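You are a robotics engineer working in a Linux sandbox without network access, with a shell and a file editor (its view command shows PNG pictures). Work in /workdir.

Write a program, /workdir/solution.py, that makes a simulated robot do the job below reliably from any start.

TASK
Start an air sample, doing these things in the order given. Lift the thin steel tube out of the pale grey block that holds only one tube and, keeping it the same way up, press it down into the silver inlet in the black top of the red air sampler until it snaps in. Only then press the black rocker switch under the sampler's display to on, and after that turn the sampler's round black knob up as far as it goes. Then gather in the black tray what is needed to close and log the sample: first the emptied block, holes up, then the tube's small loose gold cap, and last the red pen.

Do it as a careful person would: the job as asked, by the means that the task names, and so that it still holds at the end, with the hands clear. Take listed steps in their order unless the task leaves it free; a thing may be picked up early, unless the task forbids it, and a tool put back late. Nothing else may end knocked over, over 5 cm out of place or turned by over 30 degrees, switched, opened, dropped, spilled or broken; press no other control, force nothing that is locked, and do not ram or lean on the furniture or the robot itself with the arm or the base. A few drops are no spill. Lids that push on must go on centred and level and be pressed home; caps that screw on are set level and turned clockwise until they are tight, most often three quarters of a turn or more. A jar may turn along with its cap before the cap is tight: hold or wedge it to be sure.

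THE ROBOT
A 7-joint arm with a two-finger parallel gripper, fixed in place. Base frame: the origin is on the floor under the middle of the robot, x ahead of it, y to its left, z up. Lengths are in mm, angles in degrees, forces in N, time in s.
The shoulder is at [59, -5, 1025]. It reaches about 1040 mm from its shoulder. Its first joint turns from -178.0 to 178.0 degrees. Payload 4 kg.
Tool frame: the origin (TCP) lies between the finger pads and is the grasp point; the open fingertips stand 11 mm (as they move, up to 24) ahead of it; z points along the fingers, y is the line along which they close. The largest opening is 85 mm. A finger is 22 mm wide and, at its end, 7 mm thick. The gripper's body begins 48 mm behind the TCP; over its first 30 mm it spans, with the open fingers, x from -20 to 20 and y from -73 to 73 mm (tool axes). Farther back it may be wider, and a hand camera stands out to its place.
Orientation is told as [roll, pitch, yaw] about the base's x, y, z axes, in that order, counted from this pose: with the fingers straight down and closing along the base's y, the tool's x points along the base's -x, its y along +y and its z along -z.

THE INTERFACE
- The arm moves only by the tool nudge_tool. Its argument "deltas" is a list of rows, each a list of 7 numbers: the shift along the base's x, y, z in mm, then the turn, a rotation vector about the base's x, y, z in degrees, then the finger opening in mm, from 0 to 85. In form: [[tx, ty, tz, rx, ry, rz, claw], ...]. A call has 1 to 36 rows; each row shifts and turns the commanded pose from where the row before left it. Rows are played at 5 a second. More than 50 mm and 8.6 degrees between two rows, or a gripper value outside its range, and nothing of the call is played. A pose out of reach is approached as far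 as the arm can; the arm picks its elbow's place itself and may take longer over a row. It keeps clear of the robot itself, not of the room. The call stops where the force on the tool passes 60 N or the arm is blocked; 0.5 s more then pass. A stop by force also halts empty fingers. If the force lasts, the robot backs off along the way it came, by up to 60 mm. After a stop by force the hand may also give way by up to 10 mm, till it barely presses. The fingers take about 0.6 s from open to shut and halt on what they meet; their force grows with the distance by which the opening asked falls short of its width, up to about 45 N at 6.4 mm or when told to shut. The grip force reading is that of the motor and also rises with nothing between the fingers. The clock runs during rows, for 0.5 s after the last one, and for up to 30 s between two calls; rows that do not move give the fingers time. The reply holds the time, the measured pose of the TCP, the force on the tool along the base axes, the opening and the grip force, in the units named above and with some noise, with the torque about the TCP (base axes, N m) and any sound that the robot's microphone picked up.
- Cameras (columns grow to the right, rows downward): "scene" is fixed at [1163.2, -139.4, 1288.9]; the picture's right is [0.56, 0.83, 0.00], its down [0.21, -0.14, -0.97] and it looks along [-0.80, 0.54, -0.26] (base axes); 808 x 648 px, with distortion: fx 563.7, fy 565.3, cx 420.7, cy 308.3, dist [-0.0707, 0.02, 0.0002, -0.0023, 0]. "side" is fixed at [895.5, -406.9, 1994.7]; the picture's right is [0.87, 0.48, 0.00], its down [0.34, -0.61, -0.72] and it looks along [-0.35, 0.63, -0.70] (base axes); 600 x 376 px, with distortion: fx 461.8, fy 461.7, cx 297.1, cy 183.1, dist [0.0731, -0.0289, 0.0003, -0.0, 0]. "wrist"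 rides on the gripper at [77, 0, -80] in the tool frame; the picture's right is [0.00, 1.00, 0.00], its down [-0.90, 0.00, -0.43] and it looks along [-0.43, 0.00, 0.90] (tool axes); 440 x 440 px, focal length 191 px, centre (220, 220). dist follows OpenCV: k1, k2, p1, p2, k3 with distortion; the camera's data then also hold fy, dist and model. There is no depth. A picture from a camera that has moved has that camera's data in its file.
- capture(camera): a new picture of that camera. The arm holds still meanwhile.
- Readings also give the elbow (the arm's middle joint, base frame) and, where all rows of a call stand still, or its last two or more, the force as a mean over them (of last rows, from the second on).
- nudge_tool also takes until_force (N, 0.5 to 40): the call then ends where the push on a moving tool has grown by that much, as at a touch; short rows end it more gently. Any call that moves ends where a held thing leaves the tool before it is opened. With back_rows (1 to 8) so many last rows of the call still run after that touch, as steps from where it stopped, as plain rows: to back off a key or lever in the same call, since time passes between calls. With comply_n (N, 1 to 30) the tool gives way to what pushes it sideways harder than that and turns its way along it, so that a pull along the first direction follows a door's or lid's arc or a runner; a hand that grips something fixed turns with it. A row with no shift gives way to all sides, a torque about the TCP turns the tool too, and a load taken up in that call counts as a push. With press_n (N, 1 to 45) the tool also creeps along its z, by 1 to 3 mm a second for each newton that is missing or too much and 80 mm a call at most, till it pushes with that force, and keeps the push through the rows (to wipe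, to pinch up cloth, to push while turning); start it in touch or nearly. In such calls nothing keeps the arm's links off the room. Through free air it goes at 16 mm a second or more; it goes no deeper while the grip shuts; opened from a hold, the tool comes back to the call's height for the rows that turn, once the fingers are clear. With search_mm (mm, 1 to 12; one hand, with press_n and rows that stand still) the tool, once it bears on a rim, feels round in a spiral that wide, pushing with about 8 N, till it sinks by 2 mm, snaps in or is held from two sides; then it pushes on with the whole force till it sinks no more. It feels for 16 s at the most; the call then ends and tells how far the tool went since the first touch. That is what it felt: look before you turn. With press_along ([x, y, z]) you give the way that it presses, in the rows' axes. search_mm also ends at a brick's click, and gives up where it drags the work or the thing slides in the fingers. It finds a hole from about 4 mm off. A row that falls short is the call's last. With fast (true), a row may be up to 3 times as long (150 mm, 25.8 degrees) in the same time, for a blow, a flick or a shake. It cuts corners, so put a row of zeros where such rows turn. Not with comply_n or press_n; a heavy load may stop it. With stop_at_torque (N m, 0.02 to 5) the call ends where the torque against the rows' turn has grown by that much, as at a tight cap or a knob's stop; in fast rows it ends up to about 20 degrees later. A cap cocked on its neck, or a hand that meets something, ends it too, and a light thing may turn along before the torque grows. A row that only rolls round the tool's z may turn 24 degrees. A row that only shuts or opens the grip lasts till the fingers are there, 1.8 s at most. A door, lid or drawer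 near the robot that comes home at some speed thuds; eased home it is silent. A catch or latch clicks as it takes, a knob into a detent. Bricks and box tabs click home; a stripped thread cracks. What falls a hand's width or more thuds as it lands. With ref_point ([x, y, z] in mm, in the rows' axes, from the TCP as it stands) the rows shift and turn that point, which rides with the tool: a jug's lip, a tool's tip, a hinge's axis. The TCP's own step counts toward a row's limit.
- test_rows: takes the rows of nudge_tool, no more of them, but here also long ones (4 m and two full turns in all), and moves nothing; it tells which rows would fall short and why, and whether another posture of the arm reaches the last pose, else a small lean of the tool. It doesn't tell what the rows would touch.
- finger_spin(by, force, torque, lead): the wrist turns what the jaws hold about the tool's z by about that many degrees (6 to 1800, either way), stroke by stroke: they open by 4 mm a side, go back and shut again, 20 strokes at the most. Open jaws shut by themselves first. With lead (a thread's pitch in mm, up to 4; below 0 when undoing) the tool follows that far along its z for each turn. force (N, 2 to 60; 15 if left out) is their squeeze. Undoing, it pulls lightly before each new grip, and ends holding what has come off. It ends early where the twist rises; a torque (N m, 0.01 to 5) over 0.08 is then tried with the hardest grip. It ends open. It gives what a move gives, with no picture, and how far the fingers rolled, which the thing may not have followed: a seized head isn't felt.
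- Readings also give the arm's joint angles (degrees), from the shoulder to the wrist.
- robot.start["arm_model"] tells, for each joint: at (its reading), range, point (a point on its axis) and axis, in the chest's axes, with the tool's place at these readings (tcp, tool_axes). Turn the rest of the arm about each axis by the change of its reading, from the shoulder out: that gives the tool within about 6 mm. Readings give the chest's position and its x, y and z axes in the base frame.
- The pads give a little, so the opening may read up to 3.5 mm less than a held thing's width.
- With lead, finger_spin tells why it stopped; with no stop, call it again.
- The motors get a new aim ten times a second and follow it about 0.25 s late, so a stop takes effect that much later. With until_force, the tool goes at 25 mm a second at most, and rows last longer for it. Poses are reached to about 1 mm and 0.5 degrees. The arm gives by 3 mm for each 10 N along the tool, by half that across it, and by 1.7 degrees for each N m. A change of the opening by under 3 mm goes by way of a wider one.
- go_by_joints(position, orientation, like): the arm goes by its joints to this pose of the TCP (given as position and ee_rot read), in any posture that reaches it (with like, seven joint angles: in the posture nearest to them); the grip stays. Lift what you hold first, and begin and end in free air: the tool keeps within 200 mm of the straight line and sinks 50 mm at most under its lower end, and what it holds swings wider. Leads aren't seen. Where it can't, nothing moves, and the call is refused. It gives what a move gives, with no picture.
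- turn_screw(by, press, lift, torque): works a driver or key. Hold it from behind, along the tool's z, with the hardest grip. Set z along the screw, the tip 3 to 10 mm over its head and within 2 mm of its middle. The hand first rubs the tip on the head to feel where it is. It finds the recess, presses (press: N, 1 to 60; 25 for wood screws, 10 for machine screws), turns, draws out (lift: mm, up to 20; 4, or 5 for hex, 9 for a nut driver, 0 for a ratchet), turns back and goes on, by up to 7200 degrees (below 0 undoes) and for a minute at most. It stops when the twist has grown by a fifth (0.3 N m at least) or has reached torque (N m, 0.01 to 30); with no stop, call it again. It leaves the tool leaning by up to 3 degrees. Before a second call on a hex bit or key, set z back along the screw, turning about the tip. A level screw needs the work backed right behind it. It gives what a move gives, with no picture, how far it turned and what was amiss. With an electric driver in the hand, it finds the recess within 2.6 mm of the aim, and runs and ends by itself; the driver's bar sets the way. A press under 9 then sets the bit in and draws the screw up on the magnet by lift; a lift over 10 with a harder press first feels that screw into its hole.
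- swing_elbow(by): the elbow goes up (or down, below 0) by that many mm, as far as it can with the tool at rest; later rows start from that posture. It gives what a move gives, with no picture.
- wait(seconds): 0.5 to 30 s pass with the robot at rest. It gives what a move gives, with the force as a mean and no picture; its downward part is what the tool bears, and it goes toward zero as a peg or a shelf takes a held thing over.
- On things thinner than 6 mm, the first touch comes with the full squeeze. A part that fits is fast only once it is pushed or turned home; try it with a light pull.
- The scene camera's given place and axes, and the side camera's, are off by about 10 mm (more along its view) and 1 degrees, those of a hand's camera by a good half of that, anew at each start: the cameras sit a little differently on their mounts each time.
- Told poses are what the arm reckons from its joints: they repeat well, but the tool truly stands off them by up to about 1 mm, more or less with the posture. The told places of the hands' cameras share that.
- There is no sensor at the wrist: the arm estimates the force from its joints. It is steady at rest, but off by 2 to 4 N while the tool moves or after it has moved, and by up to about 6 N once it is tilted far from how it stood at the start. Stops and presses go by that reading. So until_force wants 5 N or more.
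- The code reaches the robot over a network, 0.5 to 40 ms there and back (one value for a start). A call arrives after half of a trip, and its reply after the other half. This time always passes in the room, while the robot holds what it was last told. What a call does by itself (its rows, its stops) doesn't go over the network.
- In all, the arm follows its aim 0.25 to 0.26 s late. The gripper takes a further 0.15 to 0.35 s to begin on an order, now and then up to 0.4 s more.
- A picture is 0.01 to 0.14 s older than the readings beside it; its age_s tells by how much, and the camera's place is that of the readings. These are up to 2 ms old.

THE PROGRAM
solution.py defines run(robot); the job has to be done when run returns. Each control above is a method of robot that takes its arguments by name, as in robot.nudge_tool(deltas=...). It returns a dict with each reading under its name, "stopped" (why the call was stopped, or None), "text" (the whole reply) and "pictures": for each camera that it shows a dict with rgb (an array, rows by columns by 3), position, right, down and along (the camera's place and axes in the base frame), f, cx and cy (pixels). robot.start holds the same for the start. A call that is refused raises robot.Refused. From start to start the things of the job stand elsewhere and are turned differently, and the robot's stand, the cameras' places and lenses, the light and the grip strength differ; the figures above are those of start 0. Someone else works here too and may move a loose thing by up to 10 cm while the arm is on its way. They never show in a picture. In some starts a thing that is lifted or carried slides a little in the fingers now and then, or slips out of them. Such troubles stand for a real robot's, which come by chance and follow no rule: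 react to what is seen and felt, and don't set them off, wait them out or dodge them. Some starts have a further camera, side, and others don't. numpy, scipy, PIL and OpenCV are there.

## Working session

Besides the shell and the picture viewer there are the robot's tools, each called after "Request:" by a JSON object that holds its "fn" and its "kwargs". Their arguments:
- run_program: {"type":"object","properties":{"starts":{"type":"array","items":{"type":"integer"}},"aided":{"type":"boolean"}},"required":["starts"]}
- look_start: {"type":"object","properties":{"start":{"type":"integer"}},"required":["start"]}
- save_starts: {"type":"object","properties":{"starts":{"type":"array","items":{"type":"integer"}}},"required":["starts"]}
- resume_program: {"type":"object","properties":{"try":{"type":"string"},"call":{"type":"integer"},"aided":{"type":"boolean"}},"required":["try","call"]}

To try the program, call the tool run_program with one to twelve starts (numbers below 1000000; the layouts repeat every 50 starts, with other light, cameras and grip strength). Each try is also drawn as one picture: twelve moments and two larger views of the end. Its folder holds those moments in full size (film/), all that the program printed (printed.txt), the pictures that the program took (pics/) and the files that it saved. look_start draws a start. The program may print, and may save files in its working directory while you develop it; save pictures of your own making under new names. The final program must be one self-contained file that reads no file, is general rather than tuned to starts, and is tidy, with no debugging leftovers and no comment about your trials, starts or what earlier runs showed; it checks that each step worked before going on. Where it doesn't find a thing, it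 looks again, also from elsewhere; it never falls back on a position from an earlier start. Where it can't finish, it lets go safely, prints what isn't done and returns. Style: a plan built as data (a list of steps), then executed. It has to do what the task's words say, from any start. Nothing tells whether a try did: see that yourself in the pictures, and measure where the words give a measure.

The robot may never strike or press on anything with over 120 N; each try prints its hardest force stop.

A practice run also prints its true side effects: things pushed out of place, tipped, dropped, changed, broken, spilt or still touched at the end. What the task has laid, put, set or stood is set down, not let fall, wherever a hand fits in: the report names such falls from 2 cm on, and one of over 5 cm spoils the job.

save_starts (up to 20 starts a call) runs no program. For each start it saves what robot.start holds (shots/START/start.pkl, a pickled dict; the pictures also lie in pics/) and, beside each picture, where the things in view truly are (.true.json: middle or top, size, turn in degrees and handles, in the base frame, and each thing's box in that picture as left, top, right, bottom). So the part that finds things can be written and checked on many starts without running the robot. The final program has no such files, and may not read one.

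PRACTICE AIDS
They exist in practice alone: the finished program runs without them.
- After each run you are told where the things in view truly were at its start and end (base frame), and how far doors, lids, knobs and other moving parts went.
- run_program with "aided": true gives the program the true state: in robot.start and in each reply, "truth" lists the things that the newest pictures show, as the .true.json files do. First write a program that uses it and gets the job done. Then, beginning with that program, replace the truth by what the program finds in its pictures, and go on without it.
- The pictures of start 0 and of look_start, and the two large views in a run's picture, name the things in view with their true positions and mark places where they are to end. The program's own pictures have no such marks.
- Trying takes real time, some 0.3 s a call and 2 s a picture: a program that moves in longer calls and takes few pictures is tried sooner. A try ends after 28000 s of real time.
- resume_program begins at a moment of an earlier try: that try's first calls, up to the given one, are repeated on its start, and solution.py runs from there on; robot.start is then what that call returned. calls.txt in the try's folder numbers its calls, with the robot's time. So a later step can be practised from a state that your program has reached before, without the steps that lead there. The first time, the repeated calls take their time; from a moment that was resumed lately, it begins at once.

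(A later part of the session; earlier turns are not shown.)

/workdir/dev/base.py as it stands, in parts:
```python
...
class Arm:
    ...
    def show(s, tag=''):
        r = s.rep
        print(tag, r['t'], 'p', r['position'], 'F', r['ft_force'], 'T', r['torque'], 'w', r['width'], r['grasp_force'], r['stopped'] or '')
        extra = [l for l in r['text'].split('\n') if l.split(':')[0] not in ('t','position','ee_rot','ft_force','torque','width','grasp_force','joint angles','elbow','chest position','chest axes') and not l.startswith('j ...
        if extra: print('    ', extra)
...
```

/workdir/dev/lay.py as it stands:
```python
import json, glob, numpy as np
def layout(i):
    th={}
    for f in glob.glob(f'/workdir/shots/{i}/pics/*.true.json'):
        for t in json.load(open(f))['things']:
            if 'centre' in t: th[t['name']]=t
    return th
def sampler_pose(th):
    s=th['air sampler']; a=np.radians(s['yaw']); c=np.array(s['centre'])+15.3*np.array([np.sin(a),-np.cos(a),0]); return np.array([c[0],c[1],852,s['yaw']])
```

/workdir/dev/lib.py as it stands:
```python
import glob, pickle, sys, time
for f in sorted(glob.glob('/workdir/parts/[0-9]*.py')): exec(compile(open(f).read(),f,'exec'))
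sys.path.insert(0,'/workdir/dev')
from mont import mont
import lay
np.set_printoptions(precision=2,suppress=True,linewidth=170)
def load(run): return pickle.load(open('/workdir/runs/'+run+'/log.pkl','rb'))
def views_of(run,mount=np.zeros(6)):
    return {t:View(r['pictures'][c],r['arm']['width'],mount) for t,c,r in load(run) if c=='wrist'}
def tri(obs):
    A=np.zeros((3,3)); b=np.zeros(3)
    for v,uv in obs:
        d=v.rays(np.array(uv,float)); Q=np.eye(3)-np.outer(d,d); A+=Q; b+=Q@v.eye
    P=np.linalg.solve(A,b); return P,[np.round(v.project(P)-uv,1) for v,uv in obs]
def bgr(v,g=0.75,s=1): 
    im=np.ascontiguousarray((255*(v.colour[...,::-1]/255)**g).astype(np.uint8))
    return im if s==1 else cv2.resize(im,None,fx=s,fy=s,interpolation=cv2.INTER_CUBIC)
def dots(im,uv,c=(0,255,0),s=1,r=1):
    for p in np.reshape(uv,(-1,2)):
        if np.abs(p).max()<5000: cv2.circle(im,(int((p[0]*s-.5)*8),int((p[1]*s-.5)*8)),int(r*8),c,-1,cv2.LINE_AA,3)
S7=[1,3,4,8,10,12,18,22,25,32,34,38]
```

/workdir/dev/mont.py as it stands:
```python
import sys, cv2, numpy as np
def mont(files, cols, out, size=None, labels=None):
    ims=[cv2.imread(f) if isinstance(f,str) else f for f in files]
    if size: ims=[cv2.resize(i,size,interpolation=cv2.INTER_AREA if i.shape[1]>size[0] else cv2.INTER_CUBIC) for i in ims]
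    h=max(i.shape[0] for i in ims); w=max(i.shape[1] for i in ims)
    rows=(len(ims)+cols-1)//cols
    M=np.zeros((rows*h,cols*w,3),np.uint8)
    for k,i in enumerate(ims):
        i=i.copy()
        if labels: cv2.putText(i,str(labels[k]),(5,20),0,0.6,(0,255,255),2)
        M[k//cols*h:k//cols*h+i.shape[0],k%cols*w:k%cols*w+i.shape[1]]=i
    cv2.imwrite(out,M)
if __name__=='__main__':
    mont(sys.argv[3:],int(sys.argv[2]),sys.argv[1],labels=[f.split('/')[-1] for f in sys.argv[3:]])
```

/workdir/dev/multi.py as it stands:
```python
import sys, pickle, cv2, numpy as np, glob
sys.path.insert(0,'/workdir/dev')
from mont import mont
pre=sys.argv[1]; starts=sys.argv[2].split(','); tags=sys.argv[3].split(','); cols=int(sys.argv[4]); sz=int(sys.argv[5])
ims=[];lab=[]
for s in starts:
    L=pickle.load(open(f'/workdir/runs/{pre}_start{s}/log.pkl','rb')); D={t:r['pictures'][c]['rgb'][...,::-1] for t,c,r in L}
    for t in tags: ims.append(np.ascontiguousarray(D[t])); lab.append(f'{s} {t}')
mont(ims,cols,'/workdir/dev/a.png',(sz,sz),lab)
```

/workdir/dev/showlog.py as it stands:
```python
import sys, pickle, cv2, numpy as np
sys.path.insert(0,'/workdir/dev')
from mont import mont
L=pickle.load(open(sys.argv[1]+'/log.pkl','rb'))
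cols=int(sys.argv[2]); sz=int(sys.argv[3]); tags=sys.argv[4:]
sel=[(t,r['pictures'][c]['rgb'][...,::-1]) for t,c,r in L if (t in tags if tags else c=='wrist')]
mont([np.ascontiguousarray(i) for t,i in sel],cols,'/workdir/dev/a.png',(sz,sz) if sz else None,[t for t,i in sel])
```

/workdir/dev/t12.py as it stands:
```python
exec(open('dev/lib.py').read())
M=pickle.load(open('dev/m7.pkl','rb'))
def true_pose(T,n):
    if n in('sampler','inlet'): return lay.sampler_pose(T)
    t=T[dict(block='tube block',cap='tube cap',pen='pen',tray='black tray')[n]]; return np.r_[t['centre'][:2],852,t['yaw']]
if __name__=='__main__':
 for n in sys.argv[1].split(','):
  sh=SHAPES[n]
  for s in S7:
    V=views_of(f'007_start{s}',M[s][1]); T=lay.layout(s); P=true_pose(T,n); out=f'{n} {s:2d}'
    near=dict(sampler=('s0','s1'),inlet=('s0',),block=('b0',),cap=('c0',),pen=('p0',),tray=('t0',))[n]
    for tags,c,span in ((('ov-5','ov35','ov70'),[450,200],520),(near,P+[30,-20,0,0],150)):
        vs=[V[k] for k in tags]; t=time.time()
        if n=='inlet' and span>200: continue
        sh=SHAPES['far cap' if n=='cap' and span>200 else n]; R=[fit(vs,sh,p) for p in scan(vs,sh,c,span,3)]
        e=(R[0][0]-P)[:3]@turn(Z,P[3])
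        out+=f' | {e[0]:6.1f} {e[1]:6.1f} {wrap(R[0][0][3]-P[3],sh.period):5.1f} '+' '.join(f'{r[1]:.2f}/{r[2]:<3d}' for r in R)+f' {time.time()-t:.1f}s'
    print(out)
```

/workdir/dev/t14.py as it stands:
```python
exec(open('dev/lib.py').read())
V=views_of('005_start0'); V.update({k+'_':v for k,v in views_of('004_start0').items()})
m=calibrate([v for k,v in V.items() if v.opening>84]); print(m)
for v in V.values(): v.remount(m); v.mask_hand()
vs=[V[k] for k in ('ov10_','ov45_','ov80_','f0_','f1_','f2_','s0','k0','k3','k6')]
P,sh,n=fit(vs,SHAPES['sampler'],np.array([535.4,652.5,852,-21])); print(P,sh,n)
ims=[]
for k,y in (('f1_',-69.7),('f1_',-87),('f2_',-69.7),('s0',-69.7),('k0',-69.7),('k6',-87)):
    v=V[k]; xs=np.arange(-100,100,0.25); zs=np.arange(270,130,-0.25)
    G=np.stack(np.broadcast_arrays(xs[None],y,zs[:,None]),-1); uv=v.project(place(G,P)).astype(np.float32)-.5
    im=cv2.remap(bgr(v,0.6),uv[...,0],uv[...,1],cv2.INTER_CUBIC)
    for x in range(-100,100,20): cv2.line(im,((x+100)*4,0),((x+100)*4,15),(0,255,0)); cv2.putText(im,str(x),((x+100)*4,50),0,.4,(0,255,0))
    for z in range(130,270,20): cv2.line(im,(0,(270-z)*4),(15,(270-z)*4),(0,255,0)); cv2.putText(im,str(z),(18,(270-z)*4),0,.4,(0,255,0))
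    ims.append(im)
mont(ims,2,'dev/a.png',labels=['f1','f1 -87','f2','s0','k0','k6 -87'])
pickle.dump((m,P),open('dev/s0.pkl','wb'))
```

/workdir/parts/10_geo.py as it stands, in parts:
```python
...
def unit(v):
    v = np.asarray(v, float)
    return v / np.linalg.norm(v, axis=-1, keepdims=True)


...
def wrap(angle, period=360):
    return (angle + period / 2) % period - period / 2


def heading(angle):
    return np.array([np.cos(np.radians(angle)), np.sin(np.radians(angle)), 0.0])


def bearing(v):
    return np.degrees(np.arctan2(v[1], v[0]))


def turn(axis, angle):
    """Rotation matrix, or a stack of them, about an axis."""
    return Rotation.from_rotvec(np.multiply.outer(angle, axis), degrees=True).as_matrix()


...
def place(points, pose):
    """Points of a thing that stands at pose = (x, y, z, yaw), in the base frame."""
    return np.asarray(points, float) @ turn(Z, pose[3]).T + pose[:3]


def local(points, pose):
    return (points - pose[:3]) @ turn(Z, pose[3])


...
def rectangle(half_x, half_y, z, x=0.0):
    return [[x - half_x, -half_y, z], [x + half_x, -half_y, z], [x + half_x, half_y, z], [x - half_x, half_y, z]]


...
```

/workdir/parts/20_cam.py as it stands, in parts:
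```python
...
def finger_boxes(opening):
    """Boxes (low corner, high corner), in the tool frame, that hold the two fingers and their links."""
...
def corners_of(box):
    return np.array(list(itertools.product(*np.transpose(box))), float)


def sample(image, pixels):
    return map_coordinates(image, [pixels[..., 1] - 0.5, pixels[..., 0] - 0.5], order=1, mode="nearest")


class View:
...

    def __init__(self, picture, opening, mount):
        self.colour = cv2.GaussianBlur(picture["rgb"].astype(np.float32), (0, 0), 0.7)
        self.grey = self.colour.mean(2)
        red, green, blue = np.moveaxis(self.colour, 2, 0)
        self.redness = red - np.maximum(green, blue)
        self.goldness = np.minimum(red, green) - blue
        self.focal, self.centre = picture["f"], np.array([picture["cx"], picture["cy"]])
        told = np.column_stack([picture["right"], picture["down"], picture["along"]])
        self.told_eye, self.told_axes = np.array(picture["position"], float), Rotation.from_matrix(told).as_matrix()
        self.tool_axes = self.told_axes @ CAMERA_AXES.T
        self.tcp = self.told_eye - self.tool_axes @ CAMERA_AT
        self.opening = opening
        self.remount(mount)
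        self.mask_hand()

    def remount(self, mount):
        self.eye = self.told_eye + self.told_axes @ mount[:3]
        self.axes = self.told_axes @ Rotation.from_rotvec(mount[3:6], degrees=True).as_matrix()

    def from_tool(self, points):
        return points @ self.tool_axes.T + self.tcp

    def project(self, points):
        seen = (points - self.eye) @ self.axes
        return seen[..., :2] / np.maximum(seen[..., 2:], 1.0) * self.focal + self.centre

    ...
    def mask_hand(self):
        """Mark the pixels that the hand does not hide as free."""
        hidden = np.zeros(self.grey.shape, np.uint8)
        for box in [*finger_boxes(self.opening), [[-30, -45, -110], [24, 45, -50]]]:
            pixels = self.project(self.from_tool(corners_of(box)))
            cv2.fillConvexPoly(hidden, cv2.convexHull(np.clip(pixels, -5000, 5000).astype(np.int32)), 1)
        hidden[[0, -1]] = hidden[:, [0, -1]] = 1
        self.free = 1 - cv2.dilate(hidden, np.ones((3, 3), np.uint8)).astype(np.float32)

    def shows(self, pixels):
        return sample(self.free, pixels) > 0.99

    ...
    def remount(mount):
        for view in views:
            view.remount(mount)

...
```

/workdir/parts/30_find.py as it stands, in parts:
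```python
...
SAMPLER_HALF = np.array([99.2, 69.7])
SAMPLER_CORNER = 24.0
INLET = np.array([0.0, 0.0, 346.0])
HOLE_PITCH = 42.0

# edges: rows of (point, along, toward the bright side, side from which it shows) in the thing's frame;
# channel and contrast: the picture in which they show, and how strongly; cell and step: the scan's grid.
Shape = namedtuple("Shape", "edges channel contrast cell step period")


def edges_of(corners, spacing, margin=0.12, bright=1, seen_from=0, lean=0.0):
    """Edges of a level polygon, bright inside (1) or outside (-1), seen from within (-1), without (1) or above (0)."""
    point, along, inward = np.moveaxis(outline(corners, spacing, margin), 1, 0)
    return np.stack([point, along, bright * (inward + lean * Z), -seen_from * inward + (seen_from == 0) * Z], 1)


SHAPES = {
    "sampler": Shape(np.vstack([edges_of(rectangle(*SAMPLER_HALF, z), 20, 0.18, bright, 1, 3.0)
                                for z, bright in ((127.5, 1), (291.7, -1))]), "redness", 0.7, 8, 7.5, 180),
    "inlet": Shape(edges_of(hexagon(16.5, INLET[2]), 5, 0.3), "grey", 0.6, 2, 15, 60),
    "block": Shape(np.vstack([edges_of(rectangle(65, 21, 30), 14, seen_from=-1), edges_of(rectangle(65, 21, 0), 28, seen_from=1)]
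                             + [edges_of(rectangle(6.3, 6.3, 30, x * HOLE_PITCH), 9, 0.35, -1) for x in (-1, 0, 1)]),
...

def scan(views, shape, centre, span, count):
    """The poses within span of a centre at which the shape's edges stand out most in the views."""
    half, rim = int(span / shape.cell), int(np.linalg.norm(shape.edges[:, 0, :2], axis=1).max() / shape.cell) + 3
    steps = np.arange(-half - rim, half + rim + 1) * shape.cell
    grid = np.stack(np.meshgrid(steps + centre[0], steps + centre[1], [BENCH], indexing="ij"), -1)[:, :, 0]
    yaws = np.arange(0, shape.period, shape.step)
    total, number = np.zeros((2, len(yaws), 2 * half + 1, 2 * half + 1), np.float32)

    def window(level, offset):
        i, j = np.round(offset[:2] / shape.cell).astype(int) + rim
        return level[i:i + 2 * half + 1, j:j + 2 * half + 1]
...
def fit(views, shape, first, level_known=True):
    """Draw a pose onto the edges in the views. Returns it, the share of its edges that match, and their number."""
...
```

```bash
cd /workdir && python -c "
exec(open('dev/lib.py').read())
for r in ('004_start0','005_start0','007_start1'): print(r,[t for t,c,_ in load(r)])
" && python dev/t14.py
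```

```text
004_start0 ['ov10', 'ov45', 'ov80', 'top0', 'top1', 'b0', 'b1', 'b2', 'b2s', 'c0', 'c1', 'p0', 't0', 'f0', 'f1', 'f1s', 'f2', 'f3']
005_start0 ['b', 'g0', 'g1', 'g2', 'i0', 'i1', 'i2', 'i2s', 'i3', 'i3s', 'i4', 'i5', 's0', 's1', 'k0', 'k1', 'k2', 'k3', 'k4', 'k5', 'k6']
007_start1 ['ov-5', 'ov35', 'ov70', 's0', 's1', 'b0', 'c0', 'p0', 't0']
[-5.35  0.26 -0.57 -0.15  0.13 -0.78]
[535.48 652.94 851.99 -21.26] 0.9548387096774194 148
```

View /workdir/dev/a.png

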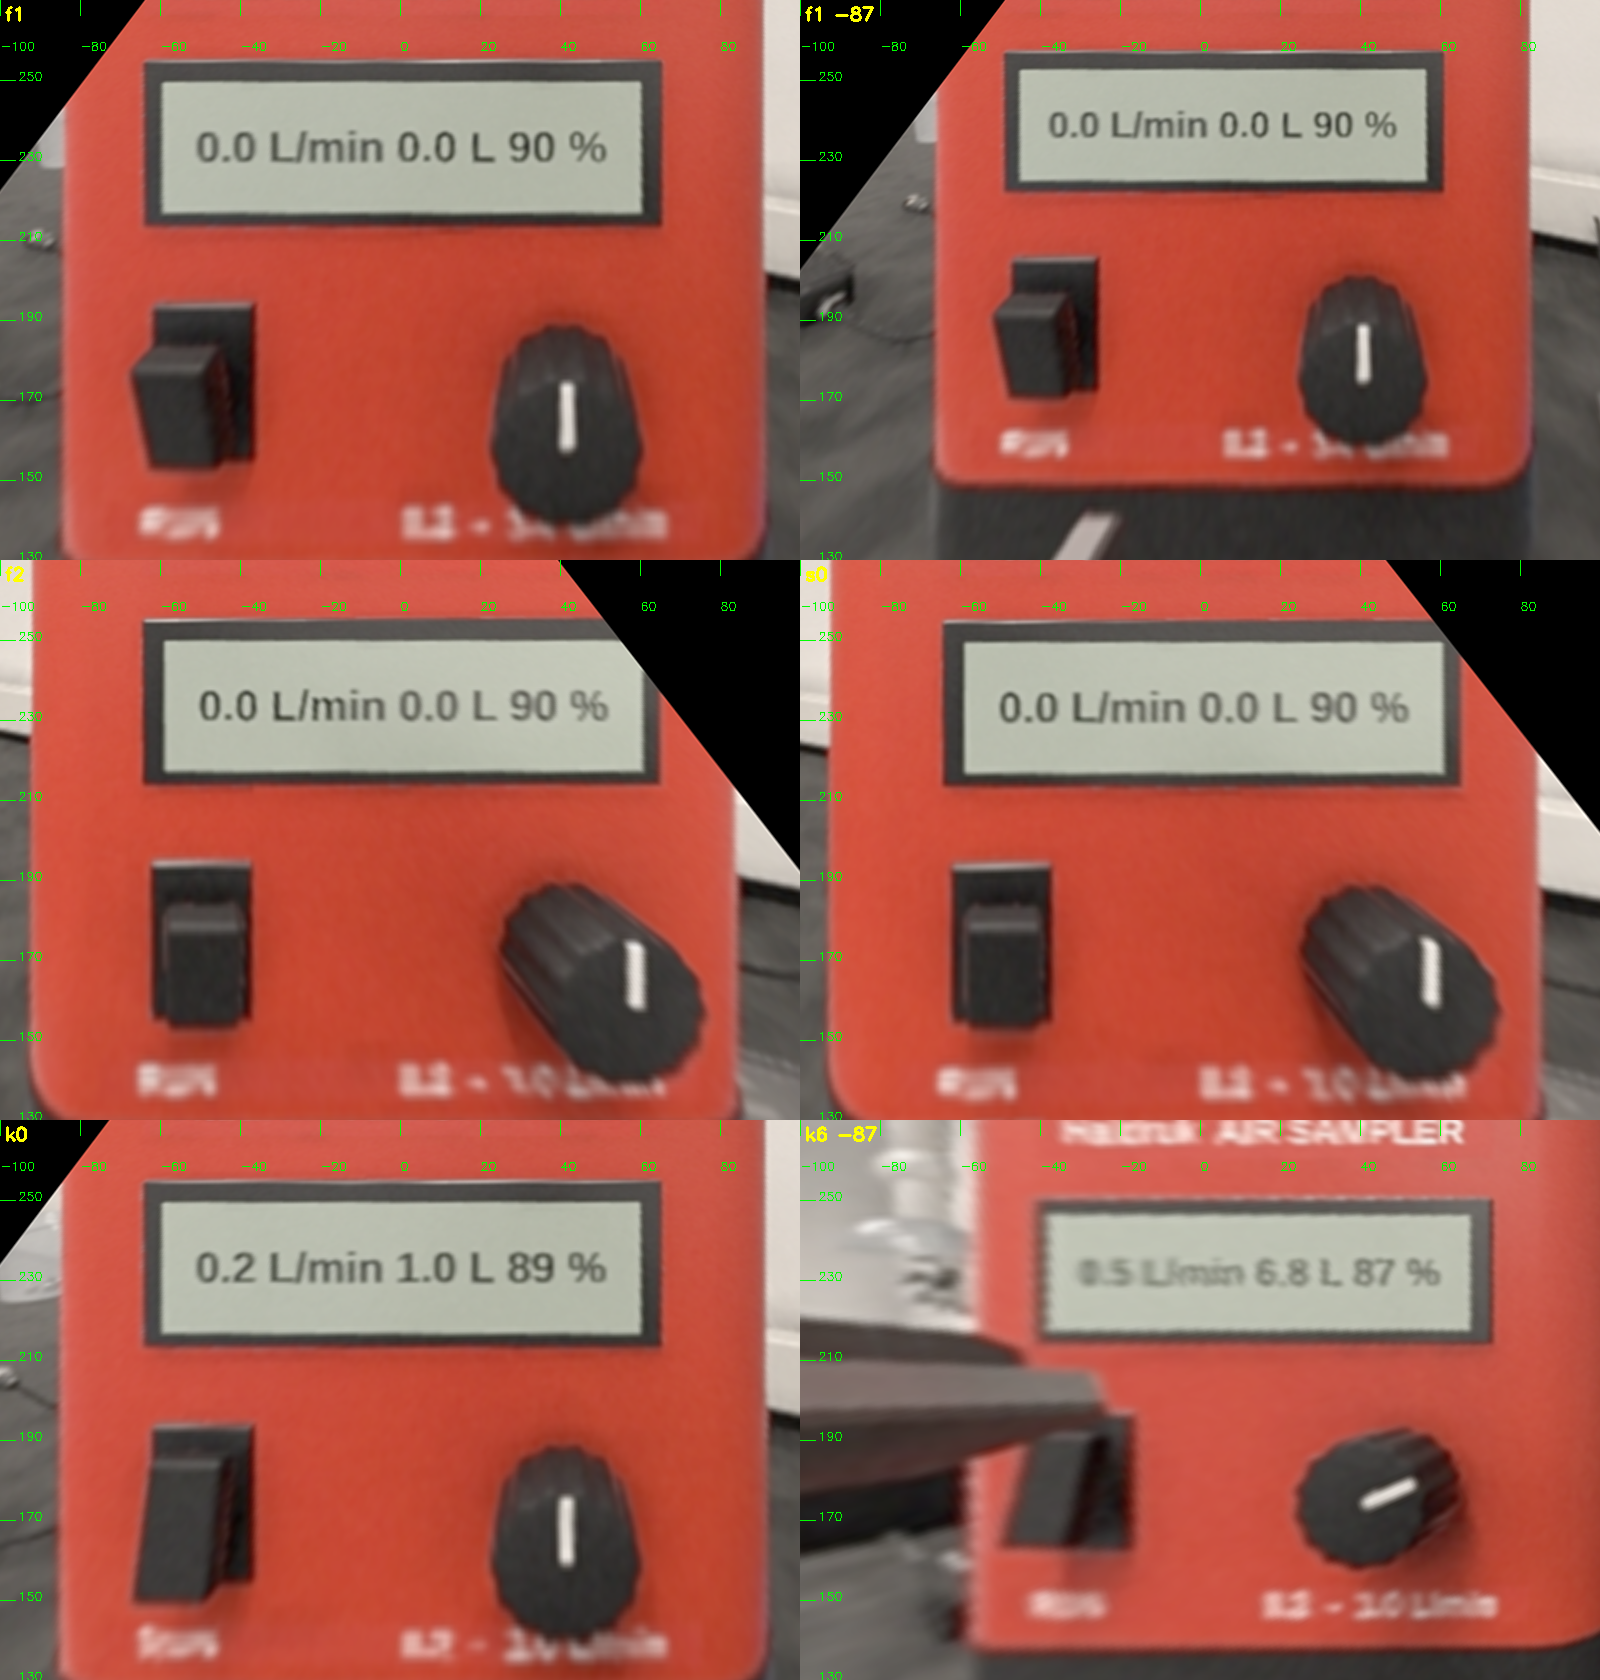

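```bash
cd /workdir && python dev/showlog.py runs/005_start0 4 400 b g0 g1 g2 i0 i1 i2 i3 i4 i5 s0 k2 && cp dev/a.png dev/b.png && python dev/multi.py 007 1,10,25 ov35,ov70,b0,p0 4 400
```

```text
(no output)
```

View /workdir/dev/b.png

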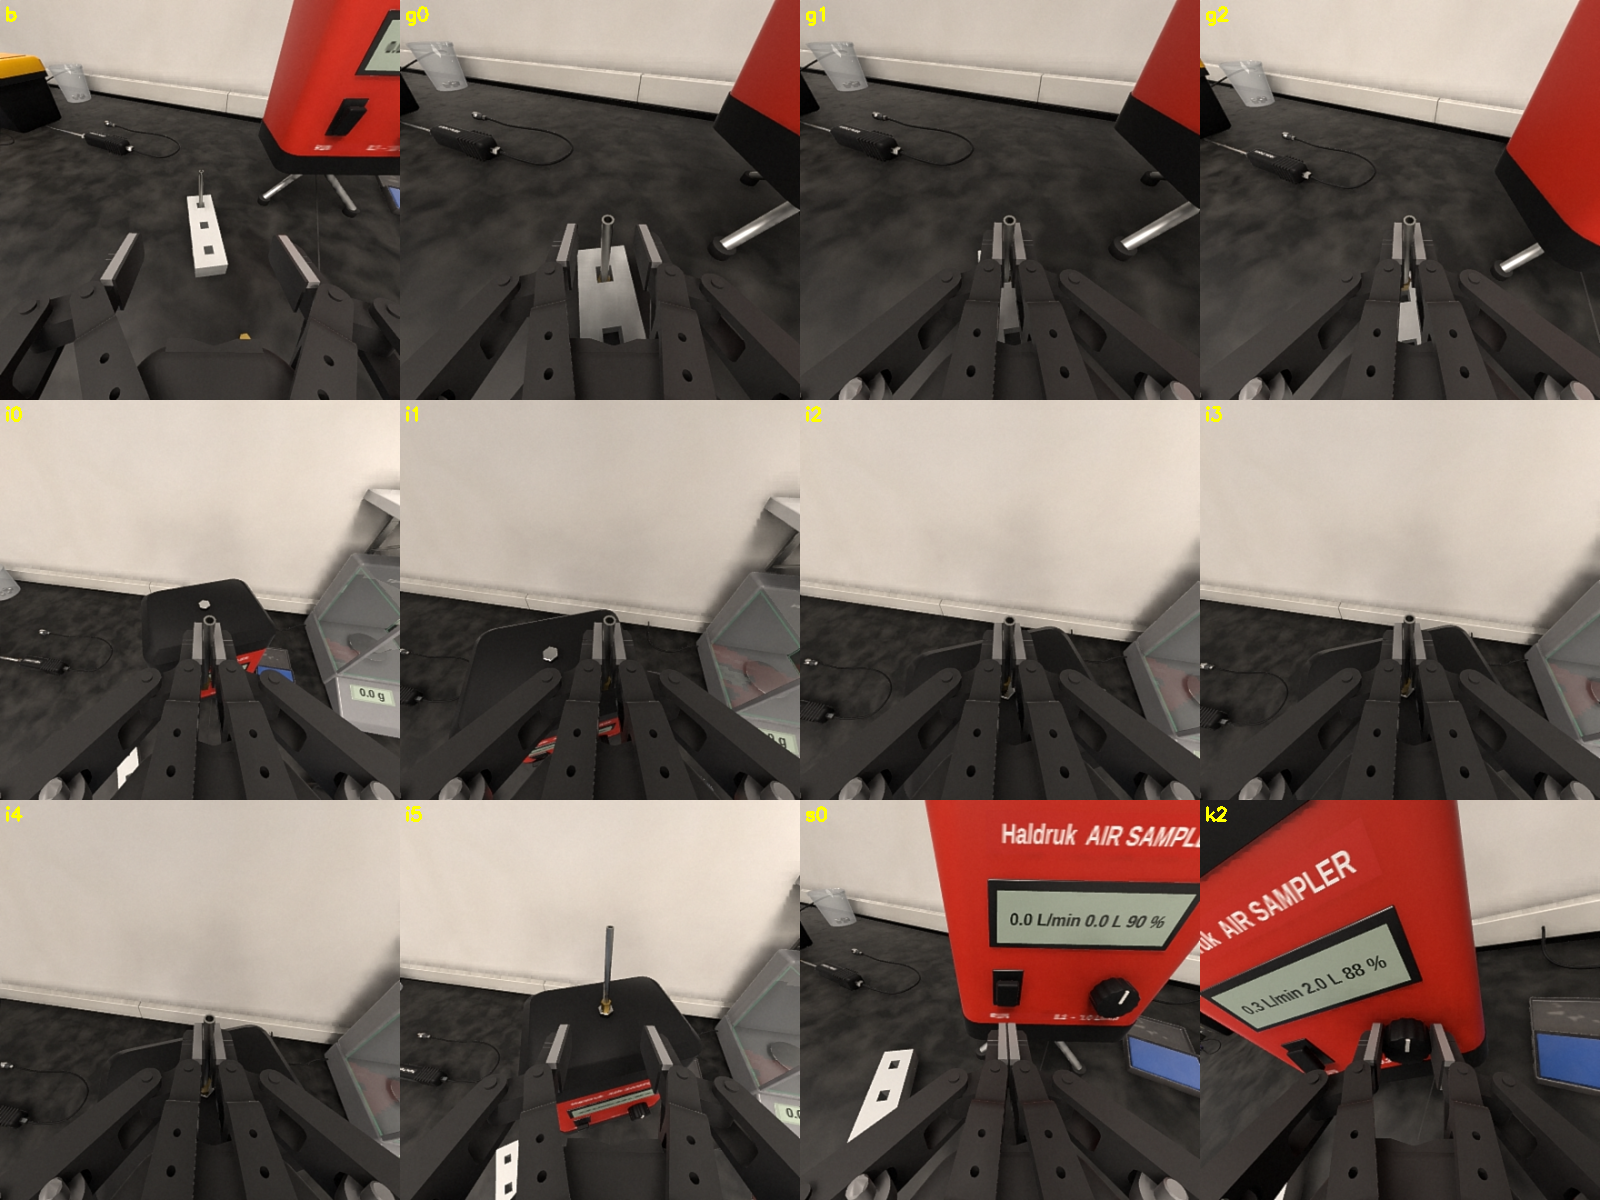

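View /workdir/dev/a.png

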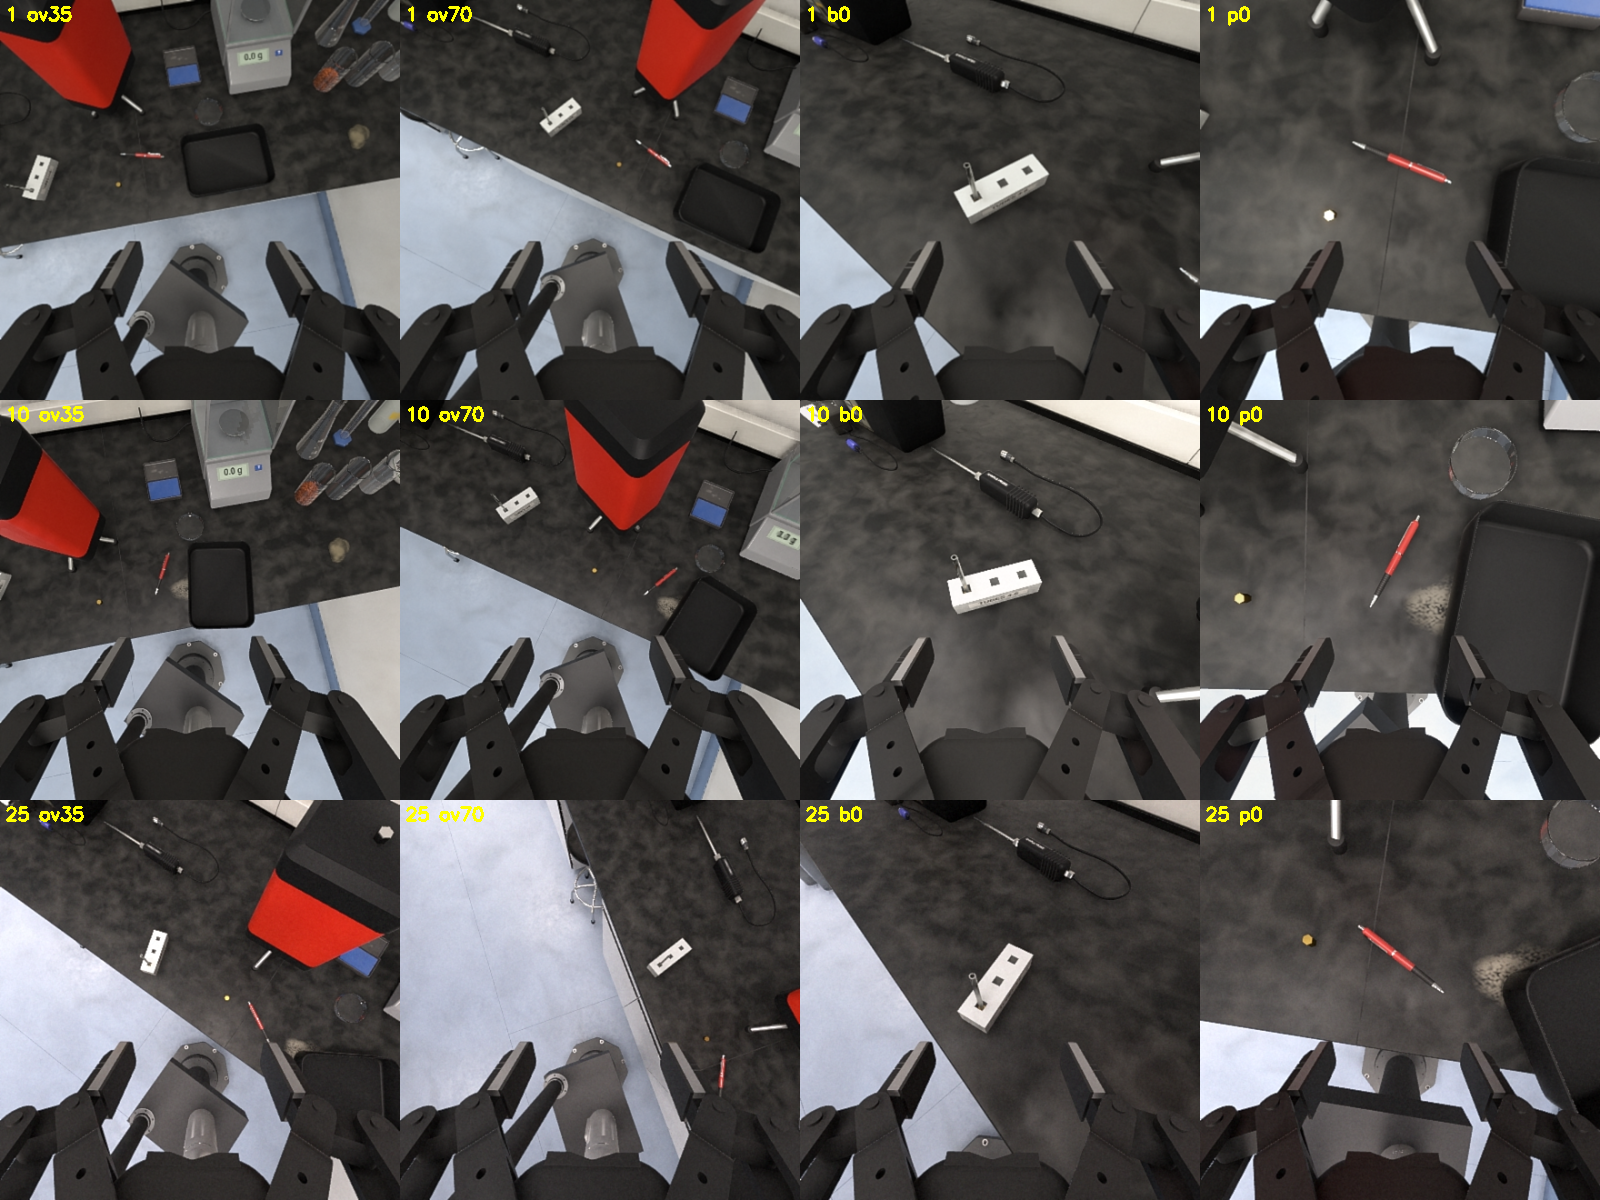

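```bash
cd /workdir && python - <<'EOF'
import re
s=open('parts/20_cam.py').read()
s=s.replace('''    def __init__(self, picture, opening, mount):''','''    def __init__(self, picture, opening, mount, load=()):''')
s=s.replace('''        self.opening = opening
        self.remount(mount)''','''        self.opening, self.load = opening, load
        self.remount(mount)''')
s=s.replace('''        """Mark the pixels that the hand does not hide as free."""
        hidden = np.zeros(self.grey.shape, np.uint8)
        for box in [*finger_boxes(self.opening), [[-30, -45, -110], [24, 45, -50]]]:
            pixels = self.project(self.from_tool(corners_of(box)))
''','''        """Mark the pixels that neither the hand nor its load hides as free."""
        hidden = np.zeros(self.grey.shape, np.uint8)
        parts = [corners_of(box) for box in [*finger_boxes(self.opening), [[-30, -45, -110], [24, 45, -50]]]]
        for points in filter(len, [*parts, self.load]):
            pixels = self.project(self.from_tool(points))
''')
open('parts/20_cam.py','w').write(s)

s=open('parts/30_find.py').read()
s=s.replace('''SAMPLER_CORNER = 24.0
INLET = np.array([0.0, 0.0, 346.0])
HOLE_PITCH = 42.0
''','''INLET = np.array([0.0, 0.0, 346.0])
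DISPLAY = np.array([0.0, -70.3, 234.0])
ROCKER = np.array([-50.0, -69.7, 174.0])
KNOB = np.array([40.5, -69.7, 174.0])
FACE = turn(X, 90)
KNOB_WIDTH, KNOB_HEIGHT, KNOB_TRAVEL = 34.0, 17.3, 180.0
HOLE_PITCH = 42.0
TUBE_FOOT = np.array([-HOLE_PITCH, 0.0, 6.0])
''')
s=s.replace('''

def scan(views''','''SHAPES["face"] = SHAPES["sampler"]._replace(cell=4, edges=np.vstack([
    SHAPES["sampler"].edges, edges_of(rectangle(64.5, 20.5, 0), 8, bright=-1) @ FACE.T + np.outer([1, 0, 0, 0], DISPLAY)]))


def scan(views''',1)
s+='''def rod_contrast(views, start, end, radius):
    """How strongly a thin rod between two points stands out from what lies on both sides of it."""
    line, contrasts = np.linspace(start, end, 15), []
    for view in views:
        aside = np.cross(unit(start - view.eye), unit(end - start))
        pixels = view.project(line[:, None] + np.outer([-2.3, 2.3, -0.7, -0.35, 0, 0.35, 0.7], unit(aside) * radius))
        level = np.log(sample(view.grey, pixels[view.shows(pixels).all(1)]) + 6)
        if len(level) > 7 and np.linalg.norm(aside) > 0.25:
            sides, rod = level[:, :2], level[:, 2:]
            contrasts.append(np.median(np.maximum(rod.max(1) - sides.max(1), sides.min(1) - rod.min(1))))
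    return np.mean(contrasts) if contrasts else 0.0


def tube_contrast(views, foot):
    return rod_contrast(views, foot + Z * 30, foot + Z * 92, 3.2)


def display_evidence(views, sampler):
    """Above 0 where the views show a display on the sampler's face, below 0 where they show plain red there."""
    points = place(DISPLAY + np.outer(np.linspace(-50, 50, 11), X), sampler)
    evidence = 0.0
    for view in views:
        pixels = view.project(points)
        red = sample(view.redness, pixels) > 0.4 * (sample(view.grey, pixels) + 6)
        squareness = unit(view.eye - points[5]) @ heading(sampler[3] - 90)
        evidence += max(squareness, 0) * np.sum((1 - 2 * red) * view.shows(pixels))
    return evidence


# For things whose outline is the same when turned round: the evidence that a pose is the right way round.
LANDMARKS = {
    "sampler": display_evidence,
    "block": lambda views, pose: tube_contrast(views, place(TUBE_FOOT, pose)),
    "pen": lambda views, pose: rod_contrast(views, place([76, 0, 5], pose), place([88, 0, 5], pose), 3.5),
}


def pointer_angle(view, sampler):
    """How far the white pointer on the knob is turned clockwise from straight up, or None if it does not show."""
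    steps = np.arange(-17, 17.1, 0.25)
    spots = np.array([[x, y, KNOB_HEIGHT] for x in steps for y in steps if np.hypot(x, y) < 17])
    pixels = view.project(place(spots @ FACE.T + KNOB, sampler))
    pale = (sample(view.colour.min(2), pixels) - sample(np.maximum(view.redness, 0), pixels)) * view.shows(pixels)
    weights = np.maximum(pale - (pale.max() + np.median(pale)) / 2, 0)
    middle = np.average(spots[:, :2], 0, weights + 1e-9)
    spreads, directions = np.linalg.eigh(np.cov(spots[:, :2].T, aweights=weights + 1e-9))
    along = directions[:, 1] * np.sign(directions[:, 1] @ middle)
    if spreads[1] < 4 * spreads[0] or along @ middle < 3:
        return None
    return wrap(-bearing(along)) + 90


'''
open('parts/30_find.py','w').write(s)
EOF
cat > dev/t16.py <<'EOF'
exec(open('dev/t12.py').read().split('if __name__')[0])
for s in S7:
    V=views_of(f'007_start{s}',M[s][1]); T=lay.layout(s); out=f'{s:2d}'
    for n,near in (('sampler',('s0','s1')),('block',('b0',)),('pen',('p0',))):
        P=true_pose(T,n)
        for tags in (('ov-5','ov35','ov70'),near):
            vs=[V[k] for k in tags]
            p,sh,m=fit(vs,SHAPES[n],next(scan(vs,SHAPES[n],P,40,1)))
            if abs(wrap(p[3]-P[3]))>90: p[3]+=180
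            out+=f' | {n[:3]} {LANDMARKS[n](vs,p):6.2f} {LANDMARKS[n](vs,p+[0,0,0,180]):6.2f}'
            if n=='pen' and len(tags)==1: out+=f' {local(P[:3],p)[0]:.0f}'
    print(out)
m,P=pickle.load(open('dev/s0.pkl','rb'))
V=views_of('005_start0',m); V.update({k+'_':v for k,v in views_of('004_start0',m).items()})
for k in ('f0_','f1_','f2_','f3_','s0','s1','k0','k1','k2','k3','k4','k5','k6'):
    p,sh,n=fit([V[k]],SHAPES['face'],P+[2,-2,0,1]); print(k,p-P,round(sh,2),n,pointer_angle(V[k],P))
for k in ('i5','top0_','top1_'): print(k,tube_contrast([V[k]],place(INLET,P)))
EOF
python dev/t16.py
```

```text
 1 | sam   0.00  -8.81 | sam   0.00  -5.06 | blo   0.48   0.00 | blo   0.55   0.05 | pen   0.87   0.01 | pen   1.15   0.01 22
 3 | sam   0.00 -14.86 | sam   0.00  -9.19 | blo   0.66   0.02 | blo   0.43   0.01 | pen   0.88  -0.04 | pen   0.72  -0.04 22
 4 | sam   0.00 -12.21 | sam   0.00  -9.38 | blo   0.35   0.00 | blo   0.47   0.02 | pen   0.40  -0.00 | pen   0.90   0.01 22
 8 | sam  10.21   0.00 | sam   3.79   0.00 | blo   0.51  -0.00 | blo   0.69   0.01 | pen   0.93  -0.01 | pen   0.61  -0.02 21
10 | sam   0.00  -5.25 | sam   0.00  -3.29 | blo   0.39   0.01 | blo   0.65   0.01 | pen   1.22   0.00 | pen   0.84   0.01 22
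12 | sam   0.00  -5.71 | sam   0.00  -1.39 | blo   0.31  -0.00 | blo   0.48   0.00 | pen   0.66   0.01 | pen   0.96   0.01 21
18 | sam   0.00  -5.60 | sam   0.00  -3.17 | blo   0.45   0.01 | blo   0.63   0.04 | pen   0.10   0.01 | pen   0.47  -0.04 21
22 | sam   5.13   0.00 | sam   0.00  -4.06 | blo   0.40   0.01 | blo   0.64   0.01 | pen   0.98   0.05 | pen   0.96   0.12 21
25 | sam   0.00 -12.10 | sam   0.00  -8.15 | blo   0.40   0.03 | blo   0.38   0.01 | pen   0.71   0.03 | pen   0.79   0.02 23
32 | sam   0.48  -1.85 | sam  -4.71   0.00 | blo   0.31   0.03 | blo   0.49  -0.00 | pen   0.86   0.01 | pen   1.22   0.01 20
34 | sam  15.02   0.00 | sam   6.25   0.00 | blo   0.57   0.01 | blo   0.60   0.02 | pen   1.26  -0.00 | pen   1.13  -0.00 22
38 | sam   0.00 -10.70 | sam   0.00  -4.35 | blo   0.36   0.00 | blo   0.39   0.00 | pen   0.72   0.02 | pen   0.94  -0.04 21
f0_ [ 0.87  0.3   0.   -0.16] 0.69 36 -0.9032713853779626
f1_ [ 0.95 -1.11  0.93 -0.53] 1.0 52 -0.5050126153445973
f2_ [-0.67 -0.46  1.19  0.41] 1.0 47 -1.0598297523899305
f3_ [-0.47 -0.88  1.26  0.39] 1.0 46 -1.4409203606921182
s0 [-0.98 -0.69  0.82  0.53] 1.0 49 -1.0333107965881254
s1 [-0.31 -0.21  0.01  0.09] 0.69 34 -1.1635668261448302
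k0 [ 0.38 -1.55  0.88 -0.38] 0.92 48 -0.12547998119015347
k1 [0.44 0.1  0.01 0.27] 0.59 24 0.08355799678318476
k2 [0.18 0.4  0.   0.53] 0.55 26 22.915871292346438
k3 [0.28 0.28 0.01 0.37] 0.71 40 46.18492586616918
k4 [-0.06 -0.01  0.01  0.4 ] 0.76 44 67.4890676198107
k5 [-0.4  -0.18  0.48  0.45] 0.95 72 67.91788356011836
k6 [-0.45 -0.17  0.    0.39] 0.91 69 67.48029256274648
i5 0.75673676
top0_ -0.0072135925
top1_ 0.020002604
```

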